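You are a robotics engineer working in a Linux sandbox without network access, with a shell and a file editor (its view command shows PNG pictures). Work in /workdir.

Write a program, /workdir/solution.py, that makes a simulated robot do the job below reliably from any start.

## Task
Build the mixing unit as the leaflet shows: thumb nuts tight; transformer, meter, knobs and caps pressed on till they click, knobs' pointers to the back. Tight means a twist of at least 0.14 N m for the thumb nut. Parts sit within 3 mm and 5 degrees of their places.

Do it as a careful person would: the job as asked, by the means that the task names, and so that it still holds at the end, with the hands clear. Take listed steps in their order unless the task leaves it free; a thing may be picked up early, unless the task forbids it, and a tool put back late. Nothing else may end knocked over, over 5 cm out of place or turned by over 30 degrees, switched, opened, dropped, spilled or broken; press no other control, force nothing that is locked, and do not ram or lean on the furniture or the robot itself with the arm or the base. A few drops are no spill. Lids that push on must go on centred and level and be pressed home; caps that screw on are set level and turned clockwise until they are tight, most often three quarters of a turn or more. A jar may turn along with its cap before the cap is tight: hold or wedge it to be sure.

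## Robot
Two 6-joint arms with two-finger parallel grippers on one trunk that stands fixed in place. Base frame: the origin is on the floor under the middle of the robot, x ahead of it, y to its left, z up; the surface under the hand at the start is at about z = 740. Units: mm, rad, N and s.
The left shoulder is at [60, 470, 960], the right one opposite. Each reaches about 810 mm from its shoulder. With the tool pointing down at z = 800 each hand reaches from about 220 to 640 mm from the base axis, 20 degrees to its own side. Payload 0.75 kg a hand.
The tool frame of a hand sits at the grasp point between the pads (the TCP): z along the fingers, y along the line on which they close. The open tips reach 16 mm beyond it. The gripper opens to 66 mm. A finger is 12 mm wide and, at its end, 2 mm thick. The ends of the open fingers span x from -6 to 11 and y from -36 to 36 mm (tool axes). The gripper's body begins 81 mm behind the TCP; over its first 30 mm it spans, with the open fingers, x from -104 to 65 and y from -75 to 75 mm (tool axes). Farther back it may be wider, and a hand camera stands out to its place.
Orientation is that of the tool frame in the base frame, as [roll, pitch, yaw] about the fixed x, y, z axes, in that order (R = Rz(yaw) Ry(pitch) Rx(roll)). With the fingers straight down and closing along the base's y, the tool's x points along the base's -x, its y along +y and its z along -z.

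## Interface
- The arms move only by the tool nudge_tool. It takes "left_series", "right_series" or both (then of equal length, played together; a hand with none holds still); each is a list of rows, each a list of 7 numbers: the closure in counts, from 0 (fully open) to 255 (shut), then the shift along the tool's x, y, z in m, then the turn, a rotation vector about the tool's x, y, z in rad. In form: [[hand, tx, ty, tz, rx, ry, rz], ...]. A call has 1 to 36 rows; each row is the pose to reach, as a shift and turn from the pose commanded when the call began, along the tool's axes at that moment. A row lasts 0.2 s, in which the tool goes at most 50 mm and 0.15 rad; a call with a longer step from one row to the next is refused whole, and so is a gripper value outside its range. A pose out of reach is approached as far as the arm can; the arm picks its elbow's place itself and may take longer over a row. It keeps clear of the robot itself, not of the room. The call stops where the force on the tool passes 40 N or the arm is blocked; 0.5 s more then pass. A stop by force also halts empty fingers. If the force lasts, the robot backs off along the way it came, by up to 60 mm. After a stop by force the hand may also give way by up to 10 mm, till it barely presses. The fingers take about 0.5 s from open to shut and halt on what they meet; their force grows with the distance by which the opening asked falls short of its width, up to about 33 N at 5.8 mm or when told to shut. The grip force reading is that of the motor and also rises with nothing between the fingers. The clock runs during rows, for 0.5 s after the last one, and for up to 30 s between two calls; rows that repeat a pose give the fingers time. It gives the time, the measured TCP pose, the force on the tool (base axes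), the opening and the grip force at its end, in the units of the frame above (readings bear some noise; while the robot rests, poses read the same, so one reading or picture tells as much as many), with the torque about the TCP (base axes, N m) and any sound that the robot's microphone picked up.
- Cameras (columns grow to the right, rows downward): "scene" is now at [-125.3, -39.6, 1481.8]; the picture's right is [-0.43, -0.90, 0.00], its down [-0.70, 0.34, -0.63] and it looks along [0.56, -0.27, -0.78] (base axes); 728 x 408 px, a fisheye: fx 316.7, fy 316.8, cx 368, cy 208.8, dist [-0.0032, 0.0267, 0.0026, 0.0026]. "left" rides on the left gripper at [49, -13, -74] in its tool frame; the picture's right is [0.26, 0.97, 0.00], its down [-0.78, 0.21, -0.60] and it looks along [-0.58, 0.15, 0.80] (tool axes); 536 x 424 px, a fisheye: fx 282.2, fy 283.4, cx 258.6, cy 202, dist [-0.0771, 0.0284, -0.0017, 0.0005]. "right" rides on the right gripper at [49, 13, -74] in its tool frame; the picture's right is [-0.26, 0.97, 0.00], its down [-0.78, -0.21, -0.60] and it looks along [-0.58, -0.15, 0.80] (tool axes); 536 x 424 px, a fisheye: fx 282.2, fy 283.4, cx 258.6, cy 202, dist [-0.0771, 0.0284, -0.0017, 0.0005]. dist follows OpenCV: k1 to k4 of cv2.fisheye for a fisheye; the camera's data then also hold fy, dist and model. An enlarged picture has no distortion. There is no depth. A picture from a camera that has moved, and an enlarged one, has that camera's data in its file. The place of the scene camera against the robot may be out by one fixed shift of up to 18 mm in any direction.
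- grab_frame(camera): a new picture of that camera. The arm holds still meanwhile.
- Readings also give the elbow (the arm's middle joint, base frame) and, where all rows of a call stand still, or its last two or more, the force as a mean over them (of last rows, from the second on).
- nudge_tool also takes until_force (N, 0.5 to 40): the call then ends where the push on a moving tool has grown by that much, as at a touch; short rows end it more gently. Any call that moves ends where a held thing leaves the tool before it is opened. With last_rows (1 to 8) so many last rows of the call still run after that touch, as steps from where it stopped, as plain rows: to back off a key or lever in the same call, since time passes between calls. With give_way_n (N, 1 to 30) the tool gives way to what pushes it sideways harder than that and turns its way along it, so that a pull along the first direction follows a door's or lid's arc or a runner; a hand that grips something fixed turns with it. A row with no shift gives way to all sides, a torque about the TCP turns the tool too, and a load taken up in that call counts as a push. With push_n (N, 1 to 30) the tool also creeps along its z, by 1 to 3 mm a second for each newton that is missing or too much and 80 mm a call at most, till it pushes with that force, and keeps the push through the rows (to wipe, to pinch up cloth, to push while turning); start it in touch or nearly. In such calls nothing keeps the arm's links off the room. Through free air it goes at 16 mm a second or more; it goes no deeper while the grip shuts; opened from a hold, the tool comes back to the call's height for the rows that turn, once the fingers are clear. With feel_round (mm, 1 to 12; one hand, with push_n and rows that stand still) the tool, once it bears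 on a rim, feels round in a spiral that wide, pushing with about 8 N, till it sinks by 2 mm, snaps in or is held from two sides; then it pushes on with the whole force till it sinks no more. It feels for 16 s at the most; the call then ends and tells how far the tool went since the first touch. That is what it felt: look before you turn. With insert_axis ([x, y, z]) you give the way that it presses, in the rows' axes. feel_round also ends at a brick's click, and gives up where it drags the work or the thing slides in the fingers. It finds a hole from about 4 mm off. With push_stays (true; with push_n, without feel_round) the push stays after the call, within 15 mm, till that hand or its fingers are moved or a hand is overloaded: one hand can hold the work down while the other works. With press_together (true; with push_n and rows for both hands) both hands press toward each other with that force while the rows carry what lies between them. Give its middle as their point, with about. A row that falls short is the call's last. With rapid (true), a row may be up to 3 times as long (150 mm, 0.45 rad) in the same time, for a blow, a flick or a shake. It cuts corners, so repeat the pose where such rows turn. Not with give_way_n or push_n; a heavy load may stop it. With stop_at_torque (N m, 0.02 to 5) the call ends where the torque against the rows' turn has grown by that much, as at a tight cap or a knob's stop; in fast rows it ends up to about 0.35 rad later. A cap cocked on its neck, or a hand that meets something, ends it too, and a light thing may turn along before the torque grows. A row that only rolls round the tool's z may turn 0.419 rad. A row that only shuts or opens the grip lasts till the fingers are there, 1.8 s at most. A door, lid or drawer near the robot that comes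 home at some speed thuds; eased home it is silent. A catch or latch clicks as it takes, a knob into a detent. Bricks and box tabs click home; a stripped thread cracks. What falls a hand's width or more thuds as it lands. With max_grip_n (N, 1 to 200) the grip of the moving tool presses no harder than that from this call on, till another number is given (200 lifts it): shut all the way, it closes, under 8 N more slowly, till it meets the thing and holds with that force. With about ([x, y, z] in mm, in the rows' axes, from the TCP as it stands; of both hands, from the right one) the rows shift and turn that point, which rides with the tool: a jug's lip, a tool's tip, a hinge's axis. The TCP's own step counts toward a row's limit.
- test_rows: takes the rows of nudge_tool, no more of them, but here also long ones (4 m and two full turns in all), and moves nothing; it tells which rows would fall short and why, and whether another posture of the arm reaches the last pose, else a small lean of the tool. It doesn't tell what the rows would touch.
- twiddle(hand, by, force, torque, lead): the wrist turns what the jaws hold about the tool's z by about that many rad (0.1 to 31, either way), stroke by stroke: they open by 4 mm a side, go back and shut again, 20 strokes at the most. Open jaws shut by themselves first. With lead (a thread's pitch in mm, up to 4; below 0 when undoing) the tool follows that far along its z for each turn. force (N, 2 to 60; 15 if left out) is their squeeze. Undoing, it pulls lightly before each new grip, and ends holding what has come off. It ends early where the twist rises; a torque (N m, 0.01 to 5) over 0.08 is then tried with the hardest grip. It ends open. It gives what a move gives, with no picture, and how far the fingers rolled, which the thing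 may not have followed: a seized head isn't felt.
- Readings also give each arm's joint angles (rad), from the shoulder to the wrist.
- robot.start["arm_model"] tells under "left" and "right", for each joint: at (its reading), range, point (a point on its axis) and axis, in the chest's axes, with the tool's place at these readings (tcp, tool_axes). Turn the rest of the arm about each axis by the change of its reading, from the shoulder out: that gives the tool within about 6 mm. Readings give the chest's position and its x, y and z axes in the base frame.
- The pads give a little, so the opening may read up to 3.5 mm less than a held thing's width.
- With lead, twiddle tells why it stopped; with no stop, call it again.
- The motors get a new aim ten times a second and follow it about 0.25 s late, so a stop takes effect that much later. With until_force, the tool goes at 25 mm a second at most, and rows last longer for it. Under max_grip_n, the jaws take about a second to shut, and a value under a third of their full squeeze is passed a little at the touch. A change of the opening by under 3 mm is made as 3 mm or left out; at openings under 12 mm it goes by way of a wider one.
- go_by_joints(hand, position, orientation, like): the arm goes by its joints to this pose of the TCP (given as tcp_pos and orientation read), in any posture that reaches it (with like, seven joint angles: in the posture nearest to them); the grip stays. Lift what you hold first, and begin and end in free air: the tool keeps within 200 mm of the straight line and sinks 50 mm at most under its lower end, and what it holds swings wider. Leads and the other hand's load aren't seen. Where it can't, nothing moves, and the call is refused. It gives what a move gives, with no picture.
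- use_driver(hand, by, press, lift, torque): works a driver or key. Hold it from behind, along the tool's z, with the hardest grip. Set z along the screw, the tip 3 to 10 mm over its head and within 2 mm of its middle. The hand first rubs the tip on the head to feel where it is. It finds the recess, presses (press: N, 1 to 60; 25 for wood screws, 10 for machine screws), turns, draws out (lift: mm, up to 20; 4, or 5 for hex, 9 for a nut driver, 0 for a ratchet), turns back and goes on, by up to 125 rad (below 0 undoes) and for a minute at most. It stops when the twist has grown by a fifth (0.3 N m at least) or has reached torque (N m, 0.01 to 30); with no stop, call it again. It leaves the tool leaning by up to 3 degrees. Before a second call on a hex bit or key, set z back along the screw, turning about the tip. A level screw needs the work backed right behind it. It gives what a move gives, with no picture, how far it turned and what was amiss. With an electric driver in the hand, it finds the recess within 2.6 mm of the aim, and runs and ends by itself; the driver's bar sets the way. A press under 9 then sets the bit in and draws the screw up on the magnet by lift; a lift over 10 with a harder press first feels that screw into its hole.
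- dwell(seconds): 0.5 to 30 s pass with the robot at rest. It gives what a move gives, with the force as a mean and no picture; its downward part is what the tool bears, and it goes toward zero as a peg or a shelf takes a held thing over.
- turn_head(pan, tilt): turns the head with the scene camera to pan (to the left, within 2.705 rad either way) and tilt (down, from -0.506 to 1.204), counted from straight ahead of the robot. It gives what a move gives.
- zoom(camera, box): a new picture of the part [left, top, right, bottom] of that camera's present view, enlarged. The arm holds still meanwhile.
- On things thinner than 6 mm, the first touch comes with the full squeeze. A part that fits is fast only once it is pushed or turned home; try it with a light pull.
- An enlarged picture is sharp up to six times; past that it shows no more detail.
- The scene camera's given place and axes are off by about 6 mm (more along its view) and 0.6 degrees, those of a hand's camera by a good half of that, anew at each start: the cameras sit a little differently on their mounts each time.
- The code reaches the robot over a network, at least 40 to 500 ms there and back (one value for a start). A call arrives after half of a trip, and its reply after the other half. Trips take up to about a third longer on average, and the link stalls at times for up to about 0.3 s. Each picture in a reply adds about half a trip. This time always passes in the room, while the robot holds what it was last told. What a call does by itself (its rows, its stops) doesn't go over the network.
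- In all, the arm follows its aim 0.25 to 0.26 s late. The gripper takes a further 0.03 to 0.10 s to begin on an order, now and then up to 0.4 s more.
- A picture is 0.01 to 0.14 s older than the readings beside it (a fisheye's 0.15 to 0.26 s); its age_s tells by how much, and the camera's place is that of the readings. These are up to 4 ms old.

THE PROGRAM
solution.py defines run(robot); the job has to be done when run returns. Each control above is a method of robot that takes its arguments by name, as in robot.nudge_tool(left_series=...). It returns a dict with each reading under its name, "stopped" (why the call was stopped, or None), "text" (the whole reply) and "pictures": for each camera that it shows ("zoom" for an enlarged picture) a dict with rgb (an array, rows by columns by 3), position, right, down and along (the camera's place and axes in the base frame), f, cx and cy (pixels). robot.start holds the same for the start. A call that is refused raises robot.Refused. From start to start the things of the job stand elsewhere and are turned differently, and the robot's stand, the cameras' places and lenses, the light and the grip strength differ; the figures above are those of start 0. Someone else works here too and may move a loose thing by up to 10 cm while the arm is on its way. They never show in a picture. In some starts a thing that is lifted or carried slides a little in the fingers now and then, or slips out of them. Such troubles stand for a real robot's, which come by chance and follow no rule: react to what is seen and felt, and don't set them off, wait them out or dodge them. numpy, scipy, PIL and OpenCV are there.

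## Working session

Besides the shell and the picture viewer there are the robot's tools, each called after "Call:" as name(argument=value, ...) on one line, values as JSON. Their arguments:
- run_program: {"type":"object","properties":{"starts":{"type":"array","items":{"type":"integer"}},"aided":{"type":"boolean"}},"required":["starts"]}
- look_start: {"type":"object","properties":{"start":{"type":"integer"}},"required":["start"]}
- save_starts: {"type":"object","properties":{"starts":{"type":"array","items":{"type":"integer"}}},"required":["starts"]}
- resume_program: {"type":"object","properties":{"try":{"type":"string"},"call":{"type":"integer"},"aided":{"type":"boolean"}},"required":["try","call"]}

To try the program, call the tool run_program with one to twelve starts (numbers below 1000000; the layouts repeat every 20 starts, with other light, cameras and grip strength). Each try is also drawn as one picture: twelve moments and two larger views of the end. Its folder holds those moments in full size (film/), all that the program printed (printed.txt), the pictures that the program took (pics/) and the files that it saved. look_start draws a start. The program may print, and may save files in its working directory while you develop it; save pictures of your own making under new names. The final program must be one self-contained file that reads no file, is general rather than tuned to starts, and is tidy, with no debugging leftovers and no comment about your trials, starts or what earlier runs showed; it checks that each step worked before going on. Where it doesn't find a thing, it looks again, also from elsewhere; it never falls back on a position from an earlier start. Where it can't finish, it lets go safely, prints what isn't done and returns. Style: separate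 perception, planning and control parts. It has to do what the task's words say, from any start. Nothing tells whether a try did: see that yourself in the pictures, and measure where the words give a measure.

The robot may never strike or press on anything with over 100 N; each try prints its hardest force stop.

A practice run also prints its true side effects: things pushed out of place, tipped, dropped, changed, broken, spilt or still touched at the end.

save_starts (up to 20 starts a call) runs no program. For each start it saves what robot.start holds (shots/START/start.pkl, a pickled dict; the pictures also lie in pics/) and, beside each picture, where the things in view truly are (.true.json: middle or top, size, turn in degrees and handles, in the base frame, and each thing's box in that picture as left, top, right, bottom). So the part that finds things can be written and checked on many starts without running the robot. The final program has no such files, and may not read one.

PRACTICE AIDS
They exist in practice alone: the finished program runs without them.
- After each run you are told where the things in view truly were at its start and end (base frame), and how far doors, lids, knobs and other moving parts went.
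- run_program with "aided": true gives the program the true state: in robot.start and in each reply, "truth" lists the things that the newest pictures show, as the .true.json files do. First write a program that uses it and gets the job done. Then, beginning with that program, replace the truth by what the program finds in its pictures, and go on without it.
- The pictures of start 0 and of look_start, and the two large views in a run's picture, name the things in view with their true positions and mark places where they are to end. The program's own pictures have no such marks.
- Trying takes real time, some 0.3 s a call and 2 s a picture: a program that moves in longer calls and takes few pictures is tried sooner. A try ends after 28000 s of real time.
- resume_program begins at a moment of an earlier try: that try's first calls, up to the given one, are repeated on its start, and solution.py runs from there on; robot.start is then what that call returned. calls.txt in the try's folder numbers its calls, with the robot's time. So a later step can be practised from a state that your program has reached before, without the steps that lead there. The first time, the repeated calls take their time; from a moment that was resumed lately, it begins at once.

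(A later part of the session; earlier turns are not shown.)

```bash
cd /workdir && cat src/k_planning.py src/l_grips.py
```

```text
# =====================================================================================
# Planning: what an arm can reach without touching anything, and the way there
# =====================================================================================

WRIST_REACH = 596.0
CRUISE_HEIGHT, CRUISE_ROOM = 890.0, 24.0
JOINT_MARGIN = np.array([0.1, 0.04, 0.1, 0.1, 0.1, 0.15])


def finger_skin():
    """Rows of x, z and outward distance that cover a finger."""
    rows = []
    for z in (TIP, 14, 10, 5, 0, -7, -15, -25, -35, -46, -58, -70):
        front = np.interp(z, (-81, -46, -30, TIP), (22, 28, 18.3, 9.1))
        back = np.interp(z, (-50, TIP), (-25, -1))
        thick = np.interp(z, (-30, TIP), (18.4, 1.6))
        rows += [(x, z, outward) for x in np.linspace(back, front, 3 if z > -10 else 5) for outward in (0, thick)]
    return np.array(rows)


FINGER_SKIN = finger_skin()
RAIL = grid([-26, 0, 26], np.linspace(-76, 76, 11), [-73, -103])
BRACKET = grid(np.linspace(-121, -40, 6), [-26, 0, 26], [-93, -116, -140])
CAMERA = grid([45, 65], [-27, 0, 27], [-68, -97])
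HAND_SKIN = np.vstack([RAIL, BRACKET, CAMERA])


def finger_points(opening):
    return np.hstack([finger_point(side, opening, *FINGER_SKIN.T) for side in (1, -1)]).T


def distance_to(obstacles, points, near=60.0):
    """The least distance from the points to the obstacles, up to near."""
    least = near
    for shape, T in obstacles:
        local = (points - T[:3, 3]) @ T[:3, :3]
        close = local[((local > shape.bounds[0] - least) & (local < shape.bounds[1] + least)).all(1)]
        if len(close):
            least = min(least, shape.distance(close).min())
    return least


def arm_room(arm, T, obstacles, near=30.0):
    """The room left round the body of the hand and the forearm when the tool is at T."""
    elbow, wrist = arm.linkage.frames(arm.linkage.inverse(T))[0][2:4]
    links = np.vstack([np.linspace(elbow, wrist, 13), np.linspace(wrist, apply(T, (0, 0, -125)), 4)])
    return min(distance_to(obstacles, apply(T, HAND_SKIN), near), distance_to(obstacles, links, near + 38) - 38)


def arm_blockers(arm):
    """Rough shapes for what an arm hides from the head."""
    joints, _, T = arm.linkage.frames(arm.joints)
    chain = [joints[0] - EZ * 150, joints[0], joints[2], joints[3], apply(T, (0, 0, -90))]
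    blockers = [(hand_shape(arm.opening), arm.tool, -4.0)]
    for a, b in zip(chain, chain[1:]):
        link = Shape(1e3)
        link.cylinder(0, 0, -40, norm(b - a) + 40, 105)
        blockers.append((link, pose(turn_onto(EZ, b - a), a), 0.0))
    return blockers


def finger_room(T, opening, obstacles, near=30.0):
    return distance_to(obstacles, apply(T, finger_points(opening)), near)


def joint_room(arm, T):
    """How far, in rad, a pose is from the ends of the joints' ranges; negative where it is out of reach."""
    T = shifted(T, arm.linkage.shoulder - arm.shoulder)
    spare = WRIST_REACH - norm(arm.linkage.wrist_offset(T))
    if spare < 0:
        return spare
    q = arm.linkage.inverse(T)
    return min((q - JOINT_RANGE[:, 0] - JOINT_MARGIN).min(), (JOINT_RANGE[:, 1] - q - JOINT_MARGIN).min(),
               q[4] - 0.3, 1.7 - abs(q[3]))


def is_free(arm, T, opening, obstacles, room):
    return (joint_room(arm, T) > 0 and arm_room(arm, T, obstacles, room) >= room
            and finger_room(T, opening, obstacles, room) >= room)


def free_turn(arm, T, centre, sense, obstacles):
    """How far the hand can turn about the upright through a point; sense is 1 for clockwise and -1 for the other way."""
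    def is_blocked(P):
        return abs(arm.linkage.inverse(P)[5]) > 2.8 or arm_room(arm, P, obstacles, 12) < 12

    angles = sense * np.arange(0, 5.8, 0.1)
    return next((a for a, b in zip(angles, angles[1:]) if is_blocked(turned(T, rz(-b), centre))), angles[-1])


def bearing(arm, point):
    return heading(point - arm.linkage.shoulder)


def view_pose(mount, point, distance, R, through=(14, 0, 16)):
    """The tool's pose at which its camera sees a point from this far, in line with a point of the tool."""
    eye = mount[:3, 3]
    return pose(R, point - R @ (eye + unit(through - eye) * distance))


def drawn_in(arm, towards, radius, height):
    return pose(tool_axes(towards), (arm.linkage.shoulder + rz(towards) @ (radius, 0, 0)) * (1, 1, 0) + EZ * height)


def way_room(arm, start, goal, obstacles, load):
    """The least room for the arm, and for the fingers with their load, along the joints' straight way."""
    a, b = arm.calibration.joints_for(start), arm.calibration.joints_for(goal)
    shift, turn = gap(start, goal)[0], np.abs(b - a).max()
    carried = np.vstack([finger_points(arm.opening), *load])
    return np.min([(arm_room(arm, T, obstacles, 40), distance_to(obstacles, apply(T, carried), 40))
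                   for T in map(arm.calibration.true_pose, np.linspace(a, b, int(np.ceil(max(shift / 15, turn / 0.12))) + 1))], 0)


def raised(arm, T, height):
    """A pose lifted to a height, and drawn towards the shoulder as far as the arm needs that."""
    T = shifted(T, EZ * max(height - T[2, 3], 0))
    inward = unit((arm.shoulder - T[:3, 3]) * (1, 1, 0))
    return next((P for P in (shifted(T, inward * d) for d in range(0, 50, 8)) if joint_room(arm, P) > 0), T)


def way_out(arm, T, height, obstacles, load):
    """Poses that lead up from T, to this height at least, and away from the walls, till there is room to swing."""
    for level in (height, T[2, 3] + 30, CRUISE_HEIGHT):
        P = raised(arm, T, max(level, height))
        if way_room(arm, P, P, obstacles, load).min() > CRUISE_ROOM + 4:
            return [P]
    aside = (shifted(P, rz(towards) @ (36, 0, 15)) for towards in np.arange(8) * np.pi / 4)
    return [P, max((Q for Q in aside if joint_room(arm, Q) > 0), default=P,
                   key=lambda Q: min(arm_room(arm, Q, obstacles, 60), finger_room(Q, arm.opening, obstacles, 60)))]


def route(arm, goal, obstacles, load=()):
    """Poses that lead from where the arm is up into free air, across, and down to the goal; or None."""
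    ends = (arm.tool, goal)
    near = [drawn_in(arm, bearing(arm, T[:3, 3]), 270, 960) for T in ends]
    middle = drawn_in(arm, arm.linkage.sense * 50 * DEG, 400, 950)
    best = (0.55, None)
    for height, stops in [(0, []), (CRUISE_HEIGHT, []), (CRUISE_HEIGHT + 40, []),
                          *((CRUISE_HEIGHT, stops) for stops in ([middle], near[:1], near[1:], near))]:
        up, down = (way_out(arm, T, height, obstacles, load) for T in ends)
        across = [up[-1], *stops, down[-1]]
        needed = np.clip(0.85 * np.min([way_room(arm, T, T, obstacles, load) for T in (up[-1], down[-1])], 0), 3, CRUISE_ROOM)
        share = np.min([way_room(arm, a, b, obstacles, load) / needed for a, b in zip(across, across[1:])])
        if share > best[0]:
            best = (share, [*up, *stops, *down[::-1], goal])
        if share >= 1:
            break
    return best[1]


def calibration_views(arm, mount, targets, obstacles, count):
    """Pairs of a target and a pose that sees it, in postures as unlike each other as can be."""
    random = np.random.default_rng(0)
    views = []
    for tries in range(6000):
        if tries > 500 and len(views) > 60:
            break
        target = targets[random.integers(len(targets))]
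        point = target.T[:3, 3] + EZ * 15
        ahead = bearing(arm, point)
        R = tool_axes(ahead + random.uniform(-2.6, 2.6), random.uniform(0, 40 * DEG), random.uniform(-np.pi, np.pi))
        T = view_pose(mount, point, random.uniform(200, 330), R)
        steep = unit(apply(T, mount[:3, 3]) - point)[2] > 0.62
        if steep and is_free(arm, T, FULL_OPENING, obstacles, 45):
            views.append((target, T))
    joints = np.array([arm.linkage.inverse(T) for _, T in views]) * (2, 2, 1.5, 1, 1, 0.4)
    chosen = [int(np.linalg.norm(joints - joints.mean(0), axis=1).argmin())]
    while len(chosen) < min(count, len(views)):
        chosen.append(int(np.linalg.norm(joints[:, None] - joints[chosen], axis=2).min(1).argmax()))
    return [views[i] for i in chosen]


# =====================================================================================
# Planning: how to hold a thing, where to put it down, and from where to look at it
# =====================================================================================

HOVER, FINGER_GAP = 38.0, 9.0
UPRIGHT_LEANS = np.array([0, 12, -12, 24, -24, 34]) * DEG
TURNING_LEANS = np.outer([1, -1], [0, 12, 24, 34, 42, 49, 56, 64, 75, 90, 110, 130, 150, 180]).ravel()[1:-1] * DEG
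Plan = namedtuple("Plan", "cost hand grip goal")


class Grip:
    """The pose G of the tool in the frame of the thing that it holds, the pose in which it comes to it, and the width.

    The fingers come so many spare mm wider than that, and sink by so much more before they shut.
    """

    spares, sink = (13, 8), 0.0

    def __init__(self, point, yaw, lean, width, cost=0.0, depth=0.0):
        R = tool_axes(yaw, lean, yaw)
        self.G = self.coming = pose(R, point + R[:, 2] * depth - R @ PAD)
        self.yaw, self.width, self.cost = yaw, width, cost
        self.opening = None

    def variants(self, up):
        """The grip itself and, where its fingers would close aslant, one that comes more level and rights the thing."""
        yield self
        line = self.G[:3, 1]
        if 4 * DEG < abs(np.arcsin(line @ up)) < 30 * DEG:
            other = copy.copy(self)
            turn = unit(np.cross(up, line)) * np.clip(np.arcsin(line @ up), -13 * DEG, 13 * DEG)
            other.coming, other.cost = turned(self.G, rot(turn), apply(self.G, PAD)), self.cost + 0.4
            yield other


def board_grips(name):
    """Grips on flat bodies nearly level with the board's middle, across which it can't swing."""
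    point, width = ((*MASTER_AT, 5.5), 15.7) if name == "right" else ((-14, CHANNELS["red"], 6.5), 11.7)
    for lean in np.arange(-32, 37, 4) * DEG:
        for yaw in (0, np.pi):
            yield Grip(point + EZ * 4 * abs(lean), yaw, lean, width)


def panel_grips():
    """Grips with the tips down on the plate, on the right handle's front leg, which leans flat against the lower finger."""
    for lean, cost in ((10, 0.0), (0, 0.15), (20, 0.15), (-10, 0.4)):
        grip = Grip(np.array([-32.5, -117, 7.5]), 0.0, lean * DEG, 8.0, cost)
        grip.G = grip.coming = turned(grip.G, rx(TAPER), apply(grip.G, PAD))
        grip.spares, grip.sink = (9,), 6.0
        yield grip


def shoving_poses(shape, sense):
    """Poses of the open fingers 12 mm short of the front or back wall, first those that don't wedge on its rim."""
    pulls = [(-87, -11), (-87, 0), (90, -11), (90, 0), (90, 12), (90, 24), (90, 36)]
    for wall, lean in [(-90, 20), (-90, 30), (-90, 10)] if sense > 0 else pulls:
        poses = (Grip(np.array([wall - sense * back, 0, 32]), 0.0, lean * DEG, 0.0).G for back in range(12, 50))
        yield from islice((P for P in poses if finger_room(P, FULL_OPENING, [(shape, np.eye(4))]) > 11), 1)


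def part_grips(part, leans):
    """Grips on the sides of a part, leaning about the line on which the fingers close.

    A knob has twenty flats, and a corner at its pointer. Held by the corners it would turn in the fingers.
    """
    kind = part.kind
    first = 9 * DEG if part.period else heading(part.T[2, :3])
    spins = first + np.arange(0, 360, 18) * DEG if kind.is_round else np.arange(4) * np.pi / 2
    deepest = min(4.0, kind.middle[2] - 5)
    for spin in spins:
        crosswise = kind.period > 0 and abs(np.cos(spin)) < 0.45
        width = kind.size[0 if crosswise else 1]
        for lean in leans:
            for less in (0, 2.2, 4.4):
                cost = 0.06 * less ** 2 + 0.25 * crosswise
                yield from Grip(kind.middle, spin, lean, width, cost, deepest - less).variants(part.T[2, :3])


def as_held(grip, T):
    """Where a thing that lay at T in the tool's frame lies once the fingers have squared it and drawn it between them."""
    point = apply(grip.G, PAD)
    T = turned(T, turn_onto(T[:3, :3] @ grip.G[:3, 1], EY), apply(T, point))
    return shifted(T, -EY * apply(T, point)[1])


def way_up(T):
    """The direction nearest to straight up in which the open fingers leave what is between them."""
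    return unit(EZ - T[2, 1] * T[:3, 1])


def awkwardness(arm, poses):
    """A cost for each pose of the tool: it grows with the lean, the stretch of the arm and the turn of the wrist."""
    wrists = poses[:, :3, 3] - poses[:, :3, 2] * HAND + EZ * HOVER - arm.shoulder
    stretch = np.linalg.norm(wrists, axis=1)
    lean = np.arccos(np.clip(-poses[:, 2, 2], -1, 1))
    turn = wrap(np.arctan2(-poses[:, 0, 1], poses[:, 1, 1]) - np.arctan2(wrists[:, 1], wrists[:, 0]))
    cost = 0.2 * lean + (lean / 0.8) ** 2 + 0.03 * turn ** 2 + (np.maximum(stretch - 550, 0) / 60) ** 2
    return np.where((stretch < WRIST_REACH) & (lean < 1.0), cost, np.inf)


def can_reach_in(arm, T, opening, obstacles):
    """Whether the open hand can come down to a pose."""
    poses = [shifted(T, way_up(T) * height) for height in (0, 12, HOVER)]
    return (all(joint_room(arm, P) > 0 for P in poses)
            and all(finger_room(P, opening, obstacles, 3) > 2.2 and arm_room(arm, P, obstacles, 13) > 12 for P in poses))


def clear_above(T, opening, obstacles):
    """The pose over a grip at which the fingers are well clear of everything."""
    poses = [shifted(T, way_up(T) * height) for height in np.arange(HOVER, 90, 8)]
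    return next((P for P in poses if finger_room(P, opening, obstacles) > 13), poses[-1])


def carries(arm, start, grips, goals, around_start, around_goal):
    """The grips and goals with which the arm can take a thing from its start and leave it, the best first.

    goals gives, for a grip, the poses at which the thing may be left and their costs.
    """
    options = []
    for grip in grips:
        taking = grip.cost + awkwardness(arm, (start @ grip.coming)[None])[0]
        if np.isfinite(taking):
            poses, costs = goals(grip)
            costs = costs + taking + awkwardness(arm, poses @ grip.G)
            options += [(costs[i], grip, poses[i]) for i in np.argsort(costs)[:60] if np.isfinite(costs[i])]
    for cost, grip, goal in sorted(options, key=lambda option: option[0]):
        if grip.opening is None:
            grip.opening = next((grip.width + spare for spare in grip.spares
                                 if can_reach_in(arm, start @ grip.coming, grip.width + spare, around_start)), 0)
        if grip.opening and can_reach_in(arm, goal @ grip.G, grip.width + FINGER_GAP, around_goal):
            yield Plan(cost, arm.name, grip, goal)


def seat_goals(seat, period):
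    """A seat in each of the turns that are as good."""
    poses = np.array([seat @ pose(rz(spin)) for spin in np.arange(0, 6.28, period or 20 * DEG)])
    return lambda grip: (poses, np.zeros(len(poses)))


def footprint(fixture, T):
    """Points that cover the underside of the case, the board or the panel."""
    a, b = np.array(fixture.size) / 2
    return apply(T, grid(np.linspace(-a, a, 19), np.linspace(-b, b, 27), [5]))


def free_spots(arm, mat, things, near):
    """Clear places on the mat in easy reach of an arm, with a cost that grows as they are cramped or far from a point."""
    points = apply(mat, grid(np.arange(-145, 150, 10), np.arange(-410, 420, 10), [0]))
    reach = np.linalg.norm((points - arm.shoulder)[:, :2], axis=1)
    points = points[(reach > 280) & (reach < 572)]
    room = np.min([shape.distance(apply(inv(T), points + EZ * 6)) for shape, T in things], 0)
    costs = np.maximum(55 - room, 0) / 40 + np.linalg.norm(points - near, axis=1) / 250
    spots = []
    for i in np.argsort(costs):
        if len(spots) < 7 and room[i] > 26 and all(norm(points[i] - other) > 35 for other, _ in spots):
            spots.append((points[i], costs[i]))
    return spots


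def stands(T):
    return T[2, 2] > 0.9


def resting_goals(kind, spots):
    """A part on free spots: upright, so near to it that it tips up, or else lying."""
    def goals(grip):
        poses, costs = [], []
        for tilt, cost in ((0, 0), (14, 0.2), (-14, 0.2), (90, 4), (-90, 4)):
            R = rz(grip.yaw) @ ry(tilt * DEG) @ rz(-grip.yaw)
            T = pose(R, -R @ kind.middle * (1, 1, 0) - EZ * (kind.skin @ R.T)[:, 2].min())
            for spot, cramp in spots:
                poses.append(pose(p=spot) @ YAWS @ T)
                costs.append(np.full(len(YAWS), cost + cramp))
        return np.concatenate(poses), np.concatenate(costs)
    return goals


YAWS = np.array([pose(rz(yaw)) for yaw in np.arange(0, 360, 24) * DEG])


def plan_view(arm, mount, point, obstacles, side=None, distance=138.0, slant=32 * DEG, through=(14, 0, 16)):
    """A free pose from which the hand's camera sees a point at about this slant, from a given side or from any."""
    poses = np.array([view_pose(mount, point, distance, tool_axes(yaw, lean * DEG, yaw + aside * DEG), through)
                      for yaw in np.arange(0, 360, 20) * DEG for lean in (0, 12, 24, 36) for aside in (0, 60, -60, 180)])
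    to_eye = unit(poses[:, :3, :3] @ mount[:3, 3] + poses[:, :3, 3] - point)
    if side is None:
        off = np.arccos(to_eye[:, 2]) - slant
    else:
        off = np.arccos(np.clip(to_eye @ (unit(side * (1, 1, 0)) * np.sin(slant) + EZ * np.cos(slant)), -1, 1))
    costs = 0.5 * awkwardness(arm, poses) + 6 * off ** 2
    return next((poses[i] for i in np.argsort(costs)
                 if np.isfinite(costs[i]) and is_free(arm, poses[i], 50, obstacles, 15)), None)
```

```bash
cd /workdir && cat src/m_bench.py src/i_survey.py; cat dev/tail.py dev/lib.py dev/r7.py
```

```text
# =====================================================================================
# The bench: the robot's hands and head, and what is known about the things on the table
# =====================================================================================


class Trouble(Exception):
    """A step did not go as planned; it may be tried again."""


class Bench:
    def __init__(self, robot):
        self.robot = robot
        self.head = Camera(robot, "scene")
        self.left, self.right = Hand(self, "left"), Hand(self, "right")
        self.hands = (self.left, self.right)
        self.mat = None
        self.case = Fixture("case", copy.deepcopy(CASE), (179.4, 259.2), CASE_RIM, 0.0, 0.72)
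        self.board = Fixture("board", BOARD, (150, 210), BOARD_THICKNESS, 1.0, 0.62)
        self.panel = Fixture("panel", PANEL, (180, 260), PANEL_THICKNESS, 3.5, 0.78)
        self.fixtures = [self.case, self.board, self.panel]
        self.parts = []
        self.open_seats = BOARD_SEATS + NUT_SEATS + KNOB_SEATS + CAP_SEATS
        self.doubts, self.blanks = [], []
        self.lost_at = None

    @property
    def kinds(self):
        """The kinds of the parts that are still loose."""
        return [kind for kind in KINDS if any(seat.kind is kind for seat in self.open_seats)]

    def things(self, *without):
        """The shapes and poses of all that lies on the table."""
        return [(thing.shape, thing.T) for thing in self.fixtures + self.parts
                if thing not in without and not self.is_held(thing)]

    def is_held(self, thing):
        return any(thing is hand.held for hand in self.hands)

    def obstacles(self, *without):
        return [(ROOM, self.mat), (STAND, np.eye(4))] + self.things(*without)

    def survey(self):
        for hand in (self.right, self.left):
            hand.draw_back()
        self.note_parts(self.map_table())

    def head_pictures(self, wide):
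        pictures = [self.head.enlarged(wide, apply(self.mat, (-20, y, 0)), 400) for y in (-350, -100, 150, 400)]
        for picture in pictures:
            picture.blockers = arm_blockers(self.left.arm) + arm_blockers(self.right.arm)
        return pictures

    def map_table(self):
        """Finds the mat and the three large things on it, and levels the head's camera by them."""
        for head in (None, (-0.3, 0.9), (-0.6, 0.8), (0.1, 0.8)):
            if head:
                self.robot.turn_head(pan=head[0], tilt=head[1])
            wide = self.head.wide()
            self.mat = laid_flat(find_mat(wide, [wide], LOOSE).T)
            tiles = self.head_pictures(wide)
            for sigma in (LOOSE, [5, 5, 2, 0.005, 0.005, 0.03]):
                fits = {fixture: find_fixture(fixture, wide, tiles, self.mat, sigma) for fixture in self.fixtures}
                fits = {fixture: fit for fixture, fit in fits.items() if fit and fit.score > 0.64}
                log('map', [round(fit.score, 2) for fit in fits.values()])
                if fits:
                    change = levelling([(f.size, fit.T) for f, fit in fits.items()], wide.camera[:3, 3])
                    self.head.correct(change, [wide, *tiles])
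            mat = find_mat(wide, tiles, FLAT)
            log('mat', mat.score)
            if len(fits) == len(self.fixtures) and mat.score > 0.5:
                self.mat = mat.T
                for fixture, fit in fits.items():
                    T = laid_flat(change @ fit.T)
                    fixture.T = fit_edges(fixture.shape, T, nearest_first(tiles, T[:3, 3]), FLAT, (4, 3)).T
                return tiles
        raise Trouble("the mat, the case, the board or the panel is not to be seen")

    def note_parts(self, pictures):
        """Adds the small parts in these pictures that are not yet known, and the spots that it can't make out."""
        fixtures = self.things(*self.parts)
        for picture in pictures:
            picture.blockers += [(shape, T, 1.0) for shape, T in fixtures]
        for picture in pictures:
            for point in spots_in(picture, self.mat):
                if (nearest_first(pictures, point)[0] is picture and distance_to(fixtures, point[None] - EZ * 6) > 6
                        and distance_to(self.things(), point[None]) > 4):
                    part = recognise(picture, point, self.mat, self.kinds)
                    if part and part.score > 0.65 and distance_to(self.things(), part.centre[None]) > 4:
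                        self.parts.append(part)
                    elif room_on_table(self.mat, point) > 12 and all(norm(point - d) > 12 for d in self.doubts + self.blanks):
                        self.doubts.append(point)
        log('parts', [(p.name, p.centre.round().tolist(), round(p.tilt / DEG)) for p in self.parts], 'doubts', len(self.doubts))

    def view_for(self, point, *how):
        """The hand that is best placed to look at a point, and its pose for that."""
        for hand in sorted(self.hands, key=lambda hand: norm(point - hand.arm.shoulder) + 120 * hand.parked):
            T = plan_view(hand.arm, hand.camera.mount, point, self.obstacles(), *how)
            if T is not None:
                return hand, T
        return None, None

    def view(self, point, expected, side=None):
        """The part near a point as it looks from close by, or None."""
        hand, T = self.view_for(point, side, 138.0, (32 if side is None else 45) * DEG)
        if not hand:
            return None
        hand.travel(T)
        if hand.arm.opening < 45:
            hand.arm.open_to(50)
        picture = hand.close_up(point, 85)
        part = None
        for aside in (0 * EX, None, 14 * EX, -14 * EX, 14 * EY, -14 * EY):
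            seed = point + aside if aside is not None else part.centre if part else None
            other = recognise(picture, seed, self.mat, self.kinds, expected) if seed is not None else None
            part = max(filter(None, (part, other)), key=lambda p: p.merit, default=None)
            if part and part.is_sure and (aside is None or (part.score > 0.8 and norm(part.centre - seed) < 6)):
                break
        log('    view', hand.name, part and (part.name, round(part.score, 2), round(part.merit), part.centre.round(1), round(part.tilt / DEG), round(part.end_margin), round(part.spin_margin)))
        snap(picture, [(part.shape, part.T)] if part else [], 'view')
        return part if part and part.is_sure else None

    def inspect(self, point, expected=None):
        """Puts what a close look shows at a place instead of what was known of it."""
        part = self.view(point, expected)
        for side in (part.T[:3, 2], -part.T[:3, 2]) if part and abs(part.T[2, 2]) < 0.6 else ():
            if part.top_margin < 15:
                other = self.view(part.centre, part.kind, side)
                part = other if other and other.top_margin > part.top_margin else part
        places = [point, part.centre] if part else [point]
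        self.parts = [p for p in self.parts if all(norm((p.centre - place)[:2]) > 11 for place in places)]
        self.doubts = [d for d in self.doubts if all(norm((d - place)[:2]) > 14 for place in places)]
        if part:
            part.inspected = True
            self.parts.append(part)
        else:
            self.blanks.append(point)
        return part

    def scan(self, point):
        hand, T = self.view_for(point, None, 240.0, 20 * DEG, (36, 0, 16))
        if hand:
            hand.travel(T)
            self.note_parts([hand.close_up(point, 240)])

    def look_from_head(self):
        """Finds the large things anew, and any parts that are not yet known."""
        for hand in self.hands:
            if not isinstance(hand.held, Fixture):
                hand.park()
        wide = self.head.wide()
        tiles = self.head_pictures(wide)
        for fixture in self.fixtures:
            if not self.is_held(fixture):
                fit = refind_fixture(fixture, wide, tiles, self.mat)
                log('   refound', fixture.name, round(fit.score, 2), difference(fit.T, fixture.T) * SC)
                fixture.T = laid_flat(fit.T) if fit.score > 0.6 else fixture.T
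        self.note_parts(tiles)

    def recover(self):
        """After a trouble: the hands back off, the table is looked over, and what they hold is put down."""
        for hand in self.hands:
            hand.back_off()
        self.look_from_head()
        for hand in self.hands:
            if hand.held:
                hand.put_aside()

    def looks(self):
        """Ever more thorough looks for parts, with a pause after each: round where one was lost, or from the corners in."""
        places = apply(self.mat, grid([-115, 55], np.arange(-420, 440, 170), [0]))
        if self.lost_at is None:
            places = sorted(places, key=lambda place: -norm(place - apply(self.mat, (150, 30, 0))))
        else:
            places = [self.lost_at, *sorted(places, key=lambda place: norm(place - self.lost_at))]
            self.blanks = [blank for blank in self.blanks if norm(blank - self.lost_at) > 110]
        for place in [*places[:2], None, *places[2:]]:
            yield self.look_from_head() if place is None else self.scan(place)
            self.doubts.sort(key=lambda doubt: norm(doubt - places[0]))
            while self.doubts and place is not places[0]:
                yield self.inspect(self.doubts.pop(0))
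        self.blanks = []
        for part in list(self.parts):
            yield self.inspect(part.centre)

    def search(self, seat):
        """Looks about till a part for a seat is known."""
        for _ in chain([None], self.looks()):
            if any(map(seat.takes, self.parts)):
                break
        self.lost_at = None

    def find(self, seat):
        """A part for a seat, freshly seen from close by."""
        for _ in range(4):
            self.search(seat)
            known = min(filter(seat.takes, self.parts), key=lambda p: norm(p.centre - self.right.arm.shoulder), default=None)
            if known is None:
                break
            part = known if known.inspected else self.inspect(known.centre, known.kind)
            if part and seat.takes(part):
                return part
            self.lost_at = known.centre
        raise Trouble(f"no {seat.name} is to be seen")

    def inspect_neighbours(self, part):
        """Has a close look at what lies in the way of the fingers round a part; gives whether there was any such."""
        neighbours = [p for p in self.parts if not p.inspected and p is not part and norm(p.centre - part.centre) < 60]
        for neighbour in neighbours:
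            self.inspect(neighbour.centre, neighbour.kind)
        return bool(neighbours)
# =====================================================================================
# Perception: the survey of the table from the head
# =====================================================================================

FLAT = [5, 5, 0.05, 1e-4, 1e-4, 0.03]
LOOSE = [8, 8, 10, 0.01, 0.01, 0.03]


class Fixture:
    """The case, the board or the panel.

    Its outline is a rectangle of this size at the height of its rim. A fit of it with the sure score needs no second look.
    """

    def __init__(self, name, shape, size, rim, weight, sure):
        self.name, self.shape, self.size, self.rim, self.weight, self.sure = name, shape, size, rim, weight, sure
        self.corners = grid([-size[0] / 2, size[0] / 2], [-size[1] / 2, size[1] / 2], [0])
        self.T = None


def nearest_first(pictures, point):
    """The pictures that show a point, the one with it nearest to its middle first."""
    return sorted((p for p in pictures if p.inside(p.project(point), -80)),
                  key=lambda p: norm(p.project(point) - p.size / 2))


def find_mat(wide, pictures, sigma):
    starts = [locate(MAT, T, [wide], sigma, 4).T
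              for T in rectangles_in(wide, MAT_TOP, MAT_SIZE, (450, -250), 750, keep=6, cell=5.0)]
    return max((fit_edges(MAT, T, pictures, sigma, (12, 8, 5, 3)) for T in starts), key=lambda fit: fit.score)


def find_fixture(fixture, wide, tiles, mat, sigma):
    """The best fit of the case, the board or the panel that lies anywhere on the mat."""
    shape, size, rim = fixture.shape, fixture.size, fixture.rim
    level = mat[2, 3]
    fits = []
    for T in rectangles_in(wide, level + rim, size, mat[:3, 3], 560, keep=5, cell=4.0):
        for half_turn in (0, np.pi):
            start = shifted(T, -rim * EZ) @ pose(rz(half_turn))
            views = nearest_first(tiles, start[:3, 3])
            if views:
                fits.append(locate(shape, start, views, sigma, 12))
            if fits and fits[-1].score > 0.8:
                return fits[-1]
    return max(fits, key=lambda f: f.score, default=None)


def refind_fixture(fixture, wide, tiles, mat):
    """The fit of the case, the board or the panel where it was, or else wherever it is now."""
    def fit_at(T):
        return locate(fixture.shape, T, nearest_first(tiles, T[:3, 3]) or [wide], FLAT, 16)

    fits = [fit_at(fixture.T)]
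    if fits[0].score < 0.75:
        fits += [fit_at(shifted(fixture.T, d)) for d in grid(*[np.arange(-100, 101, 20)] * 2, [0]) if norm(d) < 115]
        fits += filter(None, [find_fixture(fixture, wide, tiles, mat, FLAT)])
    return max(fits, key=lambda fit: fit.score)


def fit_held(fixture, hold, picture):
    """The fit of the board or the panel in the tool's frame, where it may have swung between the fingers."""
    shape = fixture.shape
    fits = [locate(shape, hold, [picture], [3, 1, 3, 0.05, 0.05, 0.05], 16, pivot=PAD)]
    if fits[0].score < fixture.sure:
        fits += [fit_edges(shape, turned(hold, rot(swing), PAD), [picture], [3, 1, 3, 0.1, 0.2, 0.1], pivot=PAD, most=250)
                 for swing in grid(np.linspace(-0.2, 0.2, 5), np.linspace(-0.4, 0.4, 9), [-0.1, 0, 0.1])]
    return max(fits, key=lambda fit: fit.score - 0.2 * gap(fit.T, hold)[1])


def levelling(resting, eye):
    """The change of the world that puts these sizes and poses level on top of the mat."""
    points = np.vstack([apply(T, [(i * size[0] / 2, j * size[1] / 2, 0) for i in (1, -1) for j in (1, -1)])
                        for size, T in resting])
    middle = points.mean(0)
    normal = np.linalg.svd(points - middle)[2][2]
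    change = turned(np.eye(4), turn_onto(normal * np.sign(normal[2]), EZ), eye)
    return shifted(change, EZ * (MAT_TOP - apply(change, middle)[2]))


def laid_flat(T, level=MAT_TOP):
    return flat_pose(T[0, 3], T[1, 3], level, heading(T[:, 0]))


# ---- dev harness ----
import pickle, time, sys, os, io, traceback
np.set_printoptions(precision=2, suppress=True, linewidth=170)
_out = open('out.txt', 'w')
T0 = time.time()
def log(*a):
    import builtins
    builtins.print(f'[{RB.n if RB else 0} {time.time()-T0:.0f}s]', *a, file=_out, flush=True)
RB = None
class Rob:
    def __init__(s, r):
        s.r = r; s.start = r.start; s.Refused = r.Refused; s.n = 0; s.truth = {}; s.note(r.start); s.shots = []
    def note(s, reply):
        s.lasttruth = reply.get('truth') or getattr(s, 'lasttruth', [])
    def __getattr__(s, k):
        f = getattr(s.r, k)
        def call(**kw):
            r = f(**kw); s.n += 1; s.note(r)
            ex = [l for l in r['text'].split('\n') if not l.startswith(('left', 'right', 'chest', 'head', 't:', 'stops so', 'every row'))]
            if ex and k not in ('grab_frame', 'zoom'): log('   >>', k, ' | '.join(ex)[:400])
            return r
        return call
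def wrapped(robot):
    global RB
    RB = Rob(robot); return RB
def truth(name): return [t for t in RB.lasttruth if t['name'] == name]
def dump(name, obj): pickle.dump(obj, open(name, 'wb'))
def plain(p): return dict(rgb=p.rgb, f=p.f[0], fy=p.f[1], cx=p.centre[0], cy=p.centre[1], dist=p.dist, model='fisheye' if p.dist is not None else None, camera=p.camera.copy())
def overlay(p, items, name):
    im = np.ascontiguousarray(p.rgb[..., ::-1]).copy()
    for k, (shape, T) in enumerate(items):
        for u in Outline(shape, T, p, 3000).pixels: cv2.circle(im, (int(u[0]*16), int(u[1]*16)), 9, [(255,0,255),(0,255,255),(255,255,0)][k%3], -1, cv2.LINE_AA, 4)
    cv2.imwrite(name, im)
def _known():
    g = globals(); d = {k: v for k, v in g.items() if isinstance(v, type) and v.__module__ == Shape.__module__ or (k.isupper() and type(v).__name__ in ('Shape', 'Kind'))}
    d['ROBOT'] = RB; return d
def checkpoint(name, obj):
    ids = {id(v): k for k, v in _known().items()}
    class P(pickle.Pickler):
        def persistent_id(s, o): return ids.get(id(o))
    with open(name + '.ck', 'wb') as f: P(f).dump((RB.n, obj))
    log('CHECKPOINT', name, 'call', RB.n)
def restore(path):
    d = _known()
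    class U(pickle.Unpickler):
        def persistent_load(s, k): return d[k]
    RB.n, obj = U(open(path, 'rb')).load(); return obj
SC = np.array([1, 1, 1, 1e3, 1e3, 1e3])
def snap(p, items, tag):
    os.makedirs('ov', exist_ok=True); overlay(p, items, f'ov/{RB.n:04d}_{tag}.jpg')
def resumed(robot, name):
    import glob
    return restore(sorted(glob.glob(f'/workdir/runs/*_start{os.getcwd().split("start")[-1]}/{name}.ck'))[-1])
import pickle,sys,os,time,json
import glob
for _f in sorted(glob.glob('/workdir/src/*.py')):
    exec(compile(open(_f).read(),_f,'exec'))
np.set_printoptions(precision=2,suppress=True,linewidth=170)
from mont import mont
def camof(p):
    R=np.c_[p['right'],p['down'],p['along']];u,_,v=np.linalg.svd(R);return pose(u@v,p['position'])
def overlay(p,items,scale=1,box=None):
    im=cv2.resize(np.ascontiguousarray(p.rgb[...,::-1]),None,fx=scale,fy=scale,interpolation=cv2.INTER_CUBIC)
    for k,(shape,T) in enumerate(items):
        o=Outline(shape,T,p,3000)
        for u in (o.pixels+.5)*scale-.5: cv2.circle(im,(int(u[0]*16),int(u[1]*16)),10,[(255,0,255),(0,255,255),(255,255,0)][k%3],-1,cv2.LINE_AA,4)
    return im
def paramfit(build,par,free,obs,iters=6,reach=(6,4,3,3,3,3)):
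    """obs: list of [T,[pictures]] ; joint fit of the shape's numbers and the poses"""
    par=dict(par)
    for it in range(iters):
        S=build(par);Ss=[build({**par,k:par[k]+1e-3}) for k in free];n=len(free)
        H=np.eye(n+6*len(obs))*1e-3;b=np.zeros(len(H));sc=[]
        for i,(T,pics) in enumerate(obs):
            for p in pics:
                o=Outline(S,T,p,3000)
                if not len(o.index): continue
                o.find_edges(reach[it]);e,w=o.misfit(T,max(1.6,reach[it]*.7));eye=apply(inv(T),p.camera[:3,3]);sc.append(w.mean())
                Jp=np.stack([((p.project(apply(T,s.edge_points(eye)[o.index]))-o.pixels)*o.normals).sum(1)*1e3 if len(s.rows)==len(S.rows) else 0*e for s in Ss],1)
                J=np.c_[Jp,o.jacobian(T,T[:3,3])];ix=np.r_[:n,n+6*i:n+6*i+6]
                H[np.ix_(ix,ix)]+=J.T@(J*w[:,None]);b[ix]+=J.T@(w*e)
        H[:n,:n]+=np.eye(n)*.5
        d=np.linalg.solve(H,b)
        for k,v in zip(free,d): par[k]+=v
        for i,ob in enumerate(obs):
            s=d[n+6*i:n+6*i+6];ob[0]=shifted(turned(ob[0],rot(s[3:]),ob[0][:3,3]),s[:3])
    sg=np.sqrt(np.diag(np.linalg.inv(H)))[:n]*.5
    print(' '.join(f'{k}={par[k]:.2f}({s:.2f})' for k,s in zip(free,sg)));print('scores',np.array(sc))
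    return par
def unplain(d): return Picture(d,d['camera'])

SC = np.array([1, 1, 1, 1e3, 1e3, 1e3])
def log(*a): print(*a)
def snap(*a): pass
class NoRobot:
    class Refused(Exception): pass
def load(path):
    d={k:v for k,v in globals().items() if isinstance(v,type) or k.isupper()}; d['ROBOT']=NoRobot()
    class U(pickle.Unpickler):
        def persistent_load(s,k): return d[k]
    return U(open('/workdir/runs/'+path,'rb')).load()[1]
def lean(T): return round(angle_between(T[:3,2],-EZ)/DEG)
def shot(hand, run, n):
    """the wide picture of call n (pics numbering) and the zoom after it, in the frame of the work"""
    from PIL import Image
    out=[]
    for k,name in ((n,hand.name),(n+1,'zoom')):
        f=f'/workdir/runs/{run}/pics/{k:03d}_{name}'
        if not os.path.exists(f+'.json'): continue
        d=json.load(open(f+'.json')); d['rgb']=np.asarray(Image.open(f+'.png').convert('RGB'))
        if not out:
            hand.arm.read=given_pose(d)@inv(hand.camera.given_mount); hand.camera.correction=hand.arm.tool@hand.camera.mount@inv(given_pose(d)); hand.camera.blockers=[(hand_shape(20),hand.arm.tool,1.0)]
        out.append(hand.camera._picture(d))
    return out
class Replay:
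    """hands out the pictures of a run in order"""
    Refused=NoRobot.Refused
    def __init__(s,run,first=1):
        from PIL import Image
        s.start=pickle.load(open('/workdir/shots/1/start.pkl','rb')); s.files=[f for f in sorted(glob.glob(f'/workdir/runs/{run}/pics/*.json'),key=lambda f:int(f.split('/')[-1].split('_')[0])) if int(f.split('/')[-1].split('_')[0])>=first and 'true' not in f]
    def next(s,name):
        from PIL import Image
        f=s.files.pop(0); assert f.endswith(name+'.json'),f
        d=json.load(open(f)); d['rgb']=np.asarray(Image.open(f[:-4]+'png').convert('RGB')); return {'pictures':{name:d}}
    def grab_frame(s,camera): return s.next(camera)
    def zoom(s,camera,box): return s.next('zoom')
_maps={}
def picno(run,call):
    if run not in _maps:
        calls=[int(l.split()[0]) for l in open(f'/workdir/runs/{run}/calls.txt') if l.split()[-1] in ('grab_frame','zoom')]
        pics=sorted({int(f.split('/')[-1].split('_')[0]) for f in glob.glob(f'/workdir/runs/{run}/pics/*.png')}-{0})
        _maps[run]=dict(zip(calls[::-1],pics[::-1]))
    return _maps[run][call]
def close(hand,run,call,opening=45):
    """wide and zoom of the zoom call"""
    out=shot(hand,run,picno(run,call-1))
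    for p in out: p.blockers=[(hand_shape(opening),hand.arm.tool,1.0)]
    return out
exec(open('/workdir/dev/lib.py').read())
j=load('036_start166/s8.ck'); b=j.bench
p=[p for p in b.parts if p.kind is NUT][0]; print(p.T.round(2), b.mat[:3,3])
for h in b.hands:
    arm=h.arm; n=0;m=0;best=-99
    for g in part_grips(p,TURNING_LEANS):
        T=p.T@g.coming
        if np.isfinite(awkwardness(arm,T[None])[0]):
            n+=1; ok=can_reach_in(arm,T,g.width+8,b.obstacles()); m+=ok
            if n<400 and n%12==0: print(h.name,lean(T),round(joint_room(arm,shifted(T,way_up(T)*HOVER)),2),round(finger_room(T,g.width+8,b.obstacles()),1),round(arm_room(arm,T,b.obstacles()),1),ok)
    print(h.name,n,m,norm((p.centre-arm.shoulder)[:2]))
print(len(free_spots(b.right.arm,b.mat,b.things(p),p.centre)),[s[0].round() for s in free_spots(b.right.arm,b.mat,b.things(p),p.centre)])
```

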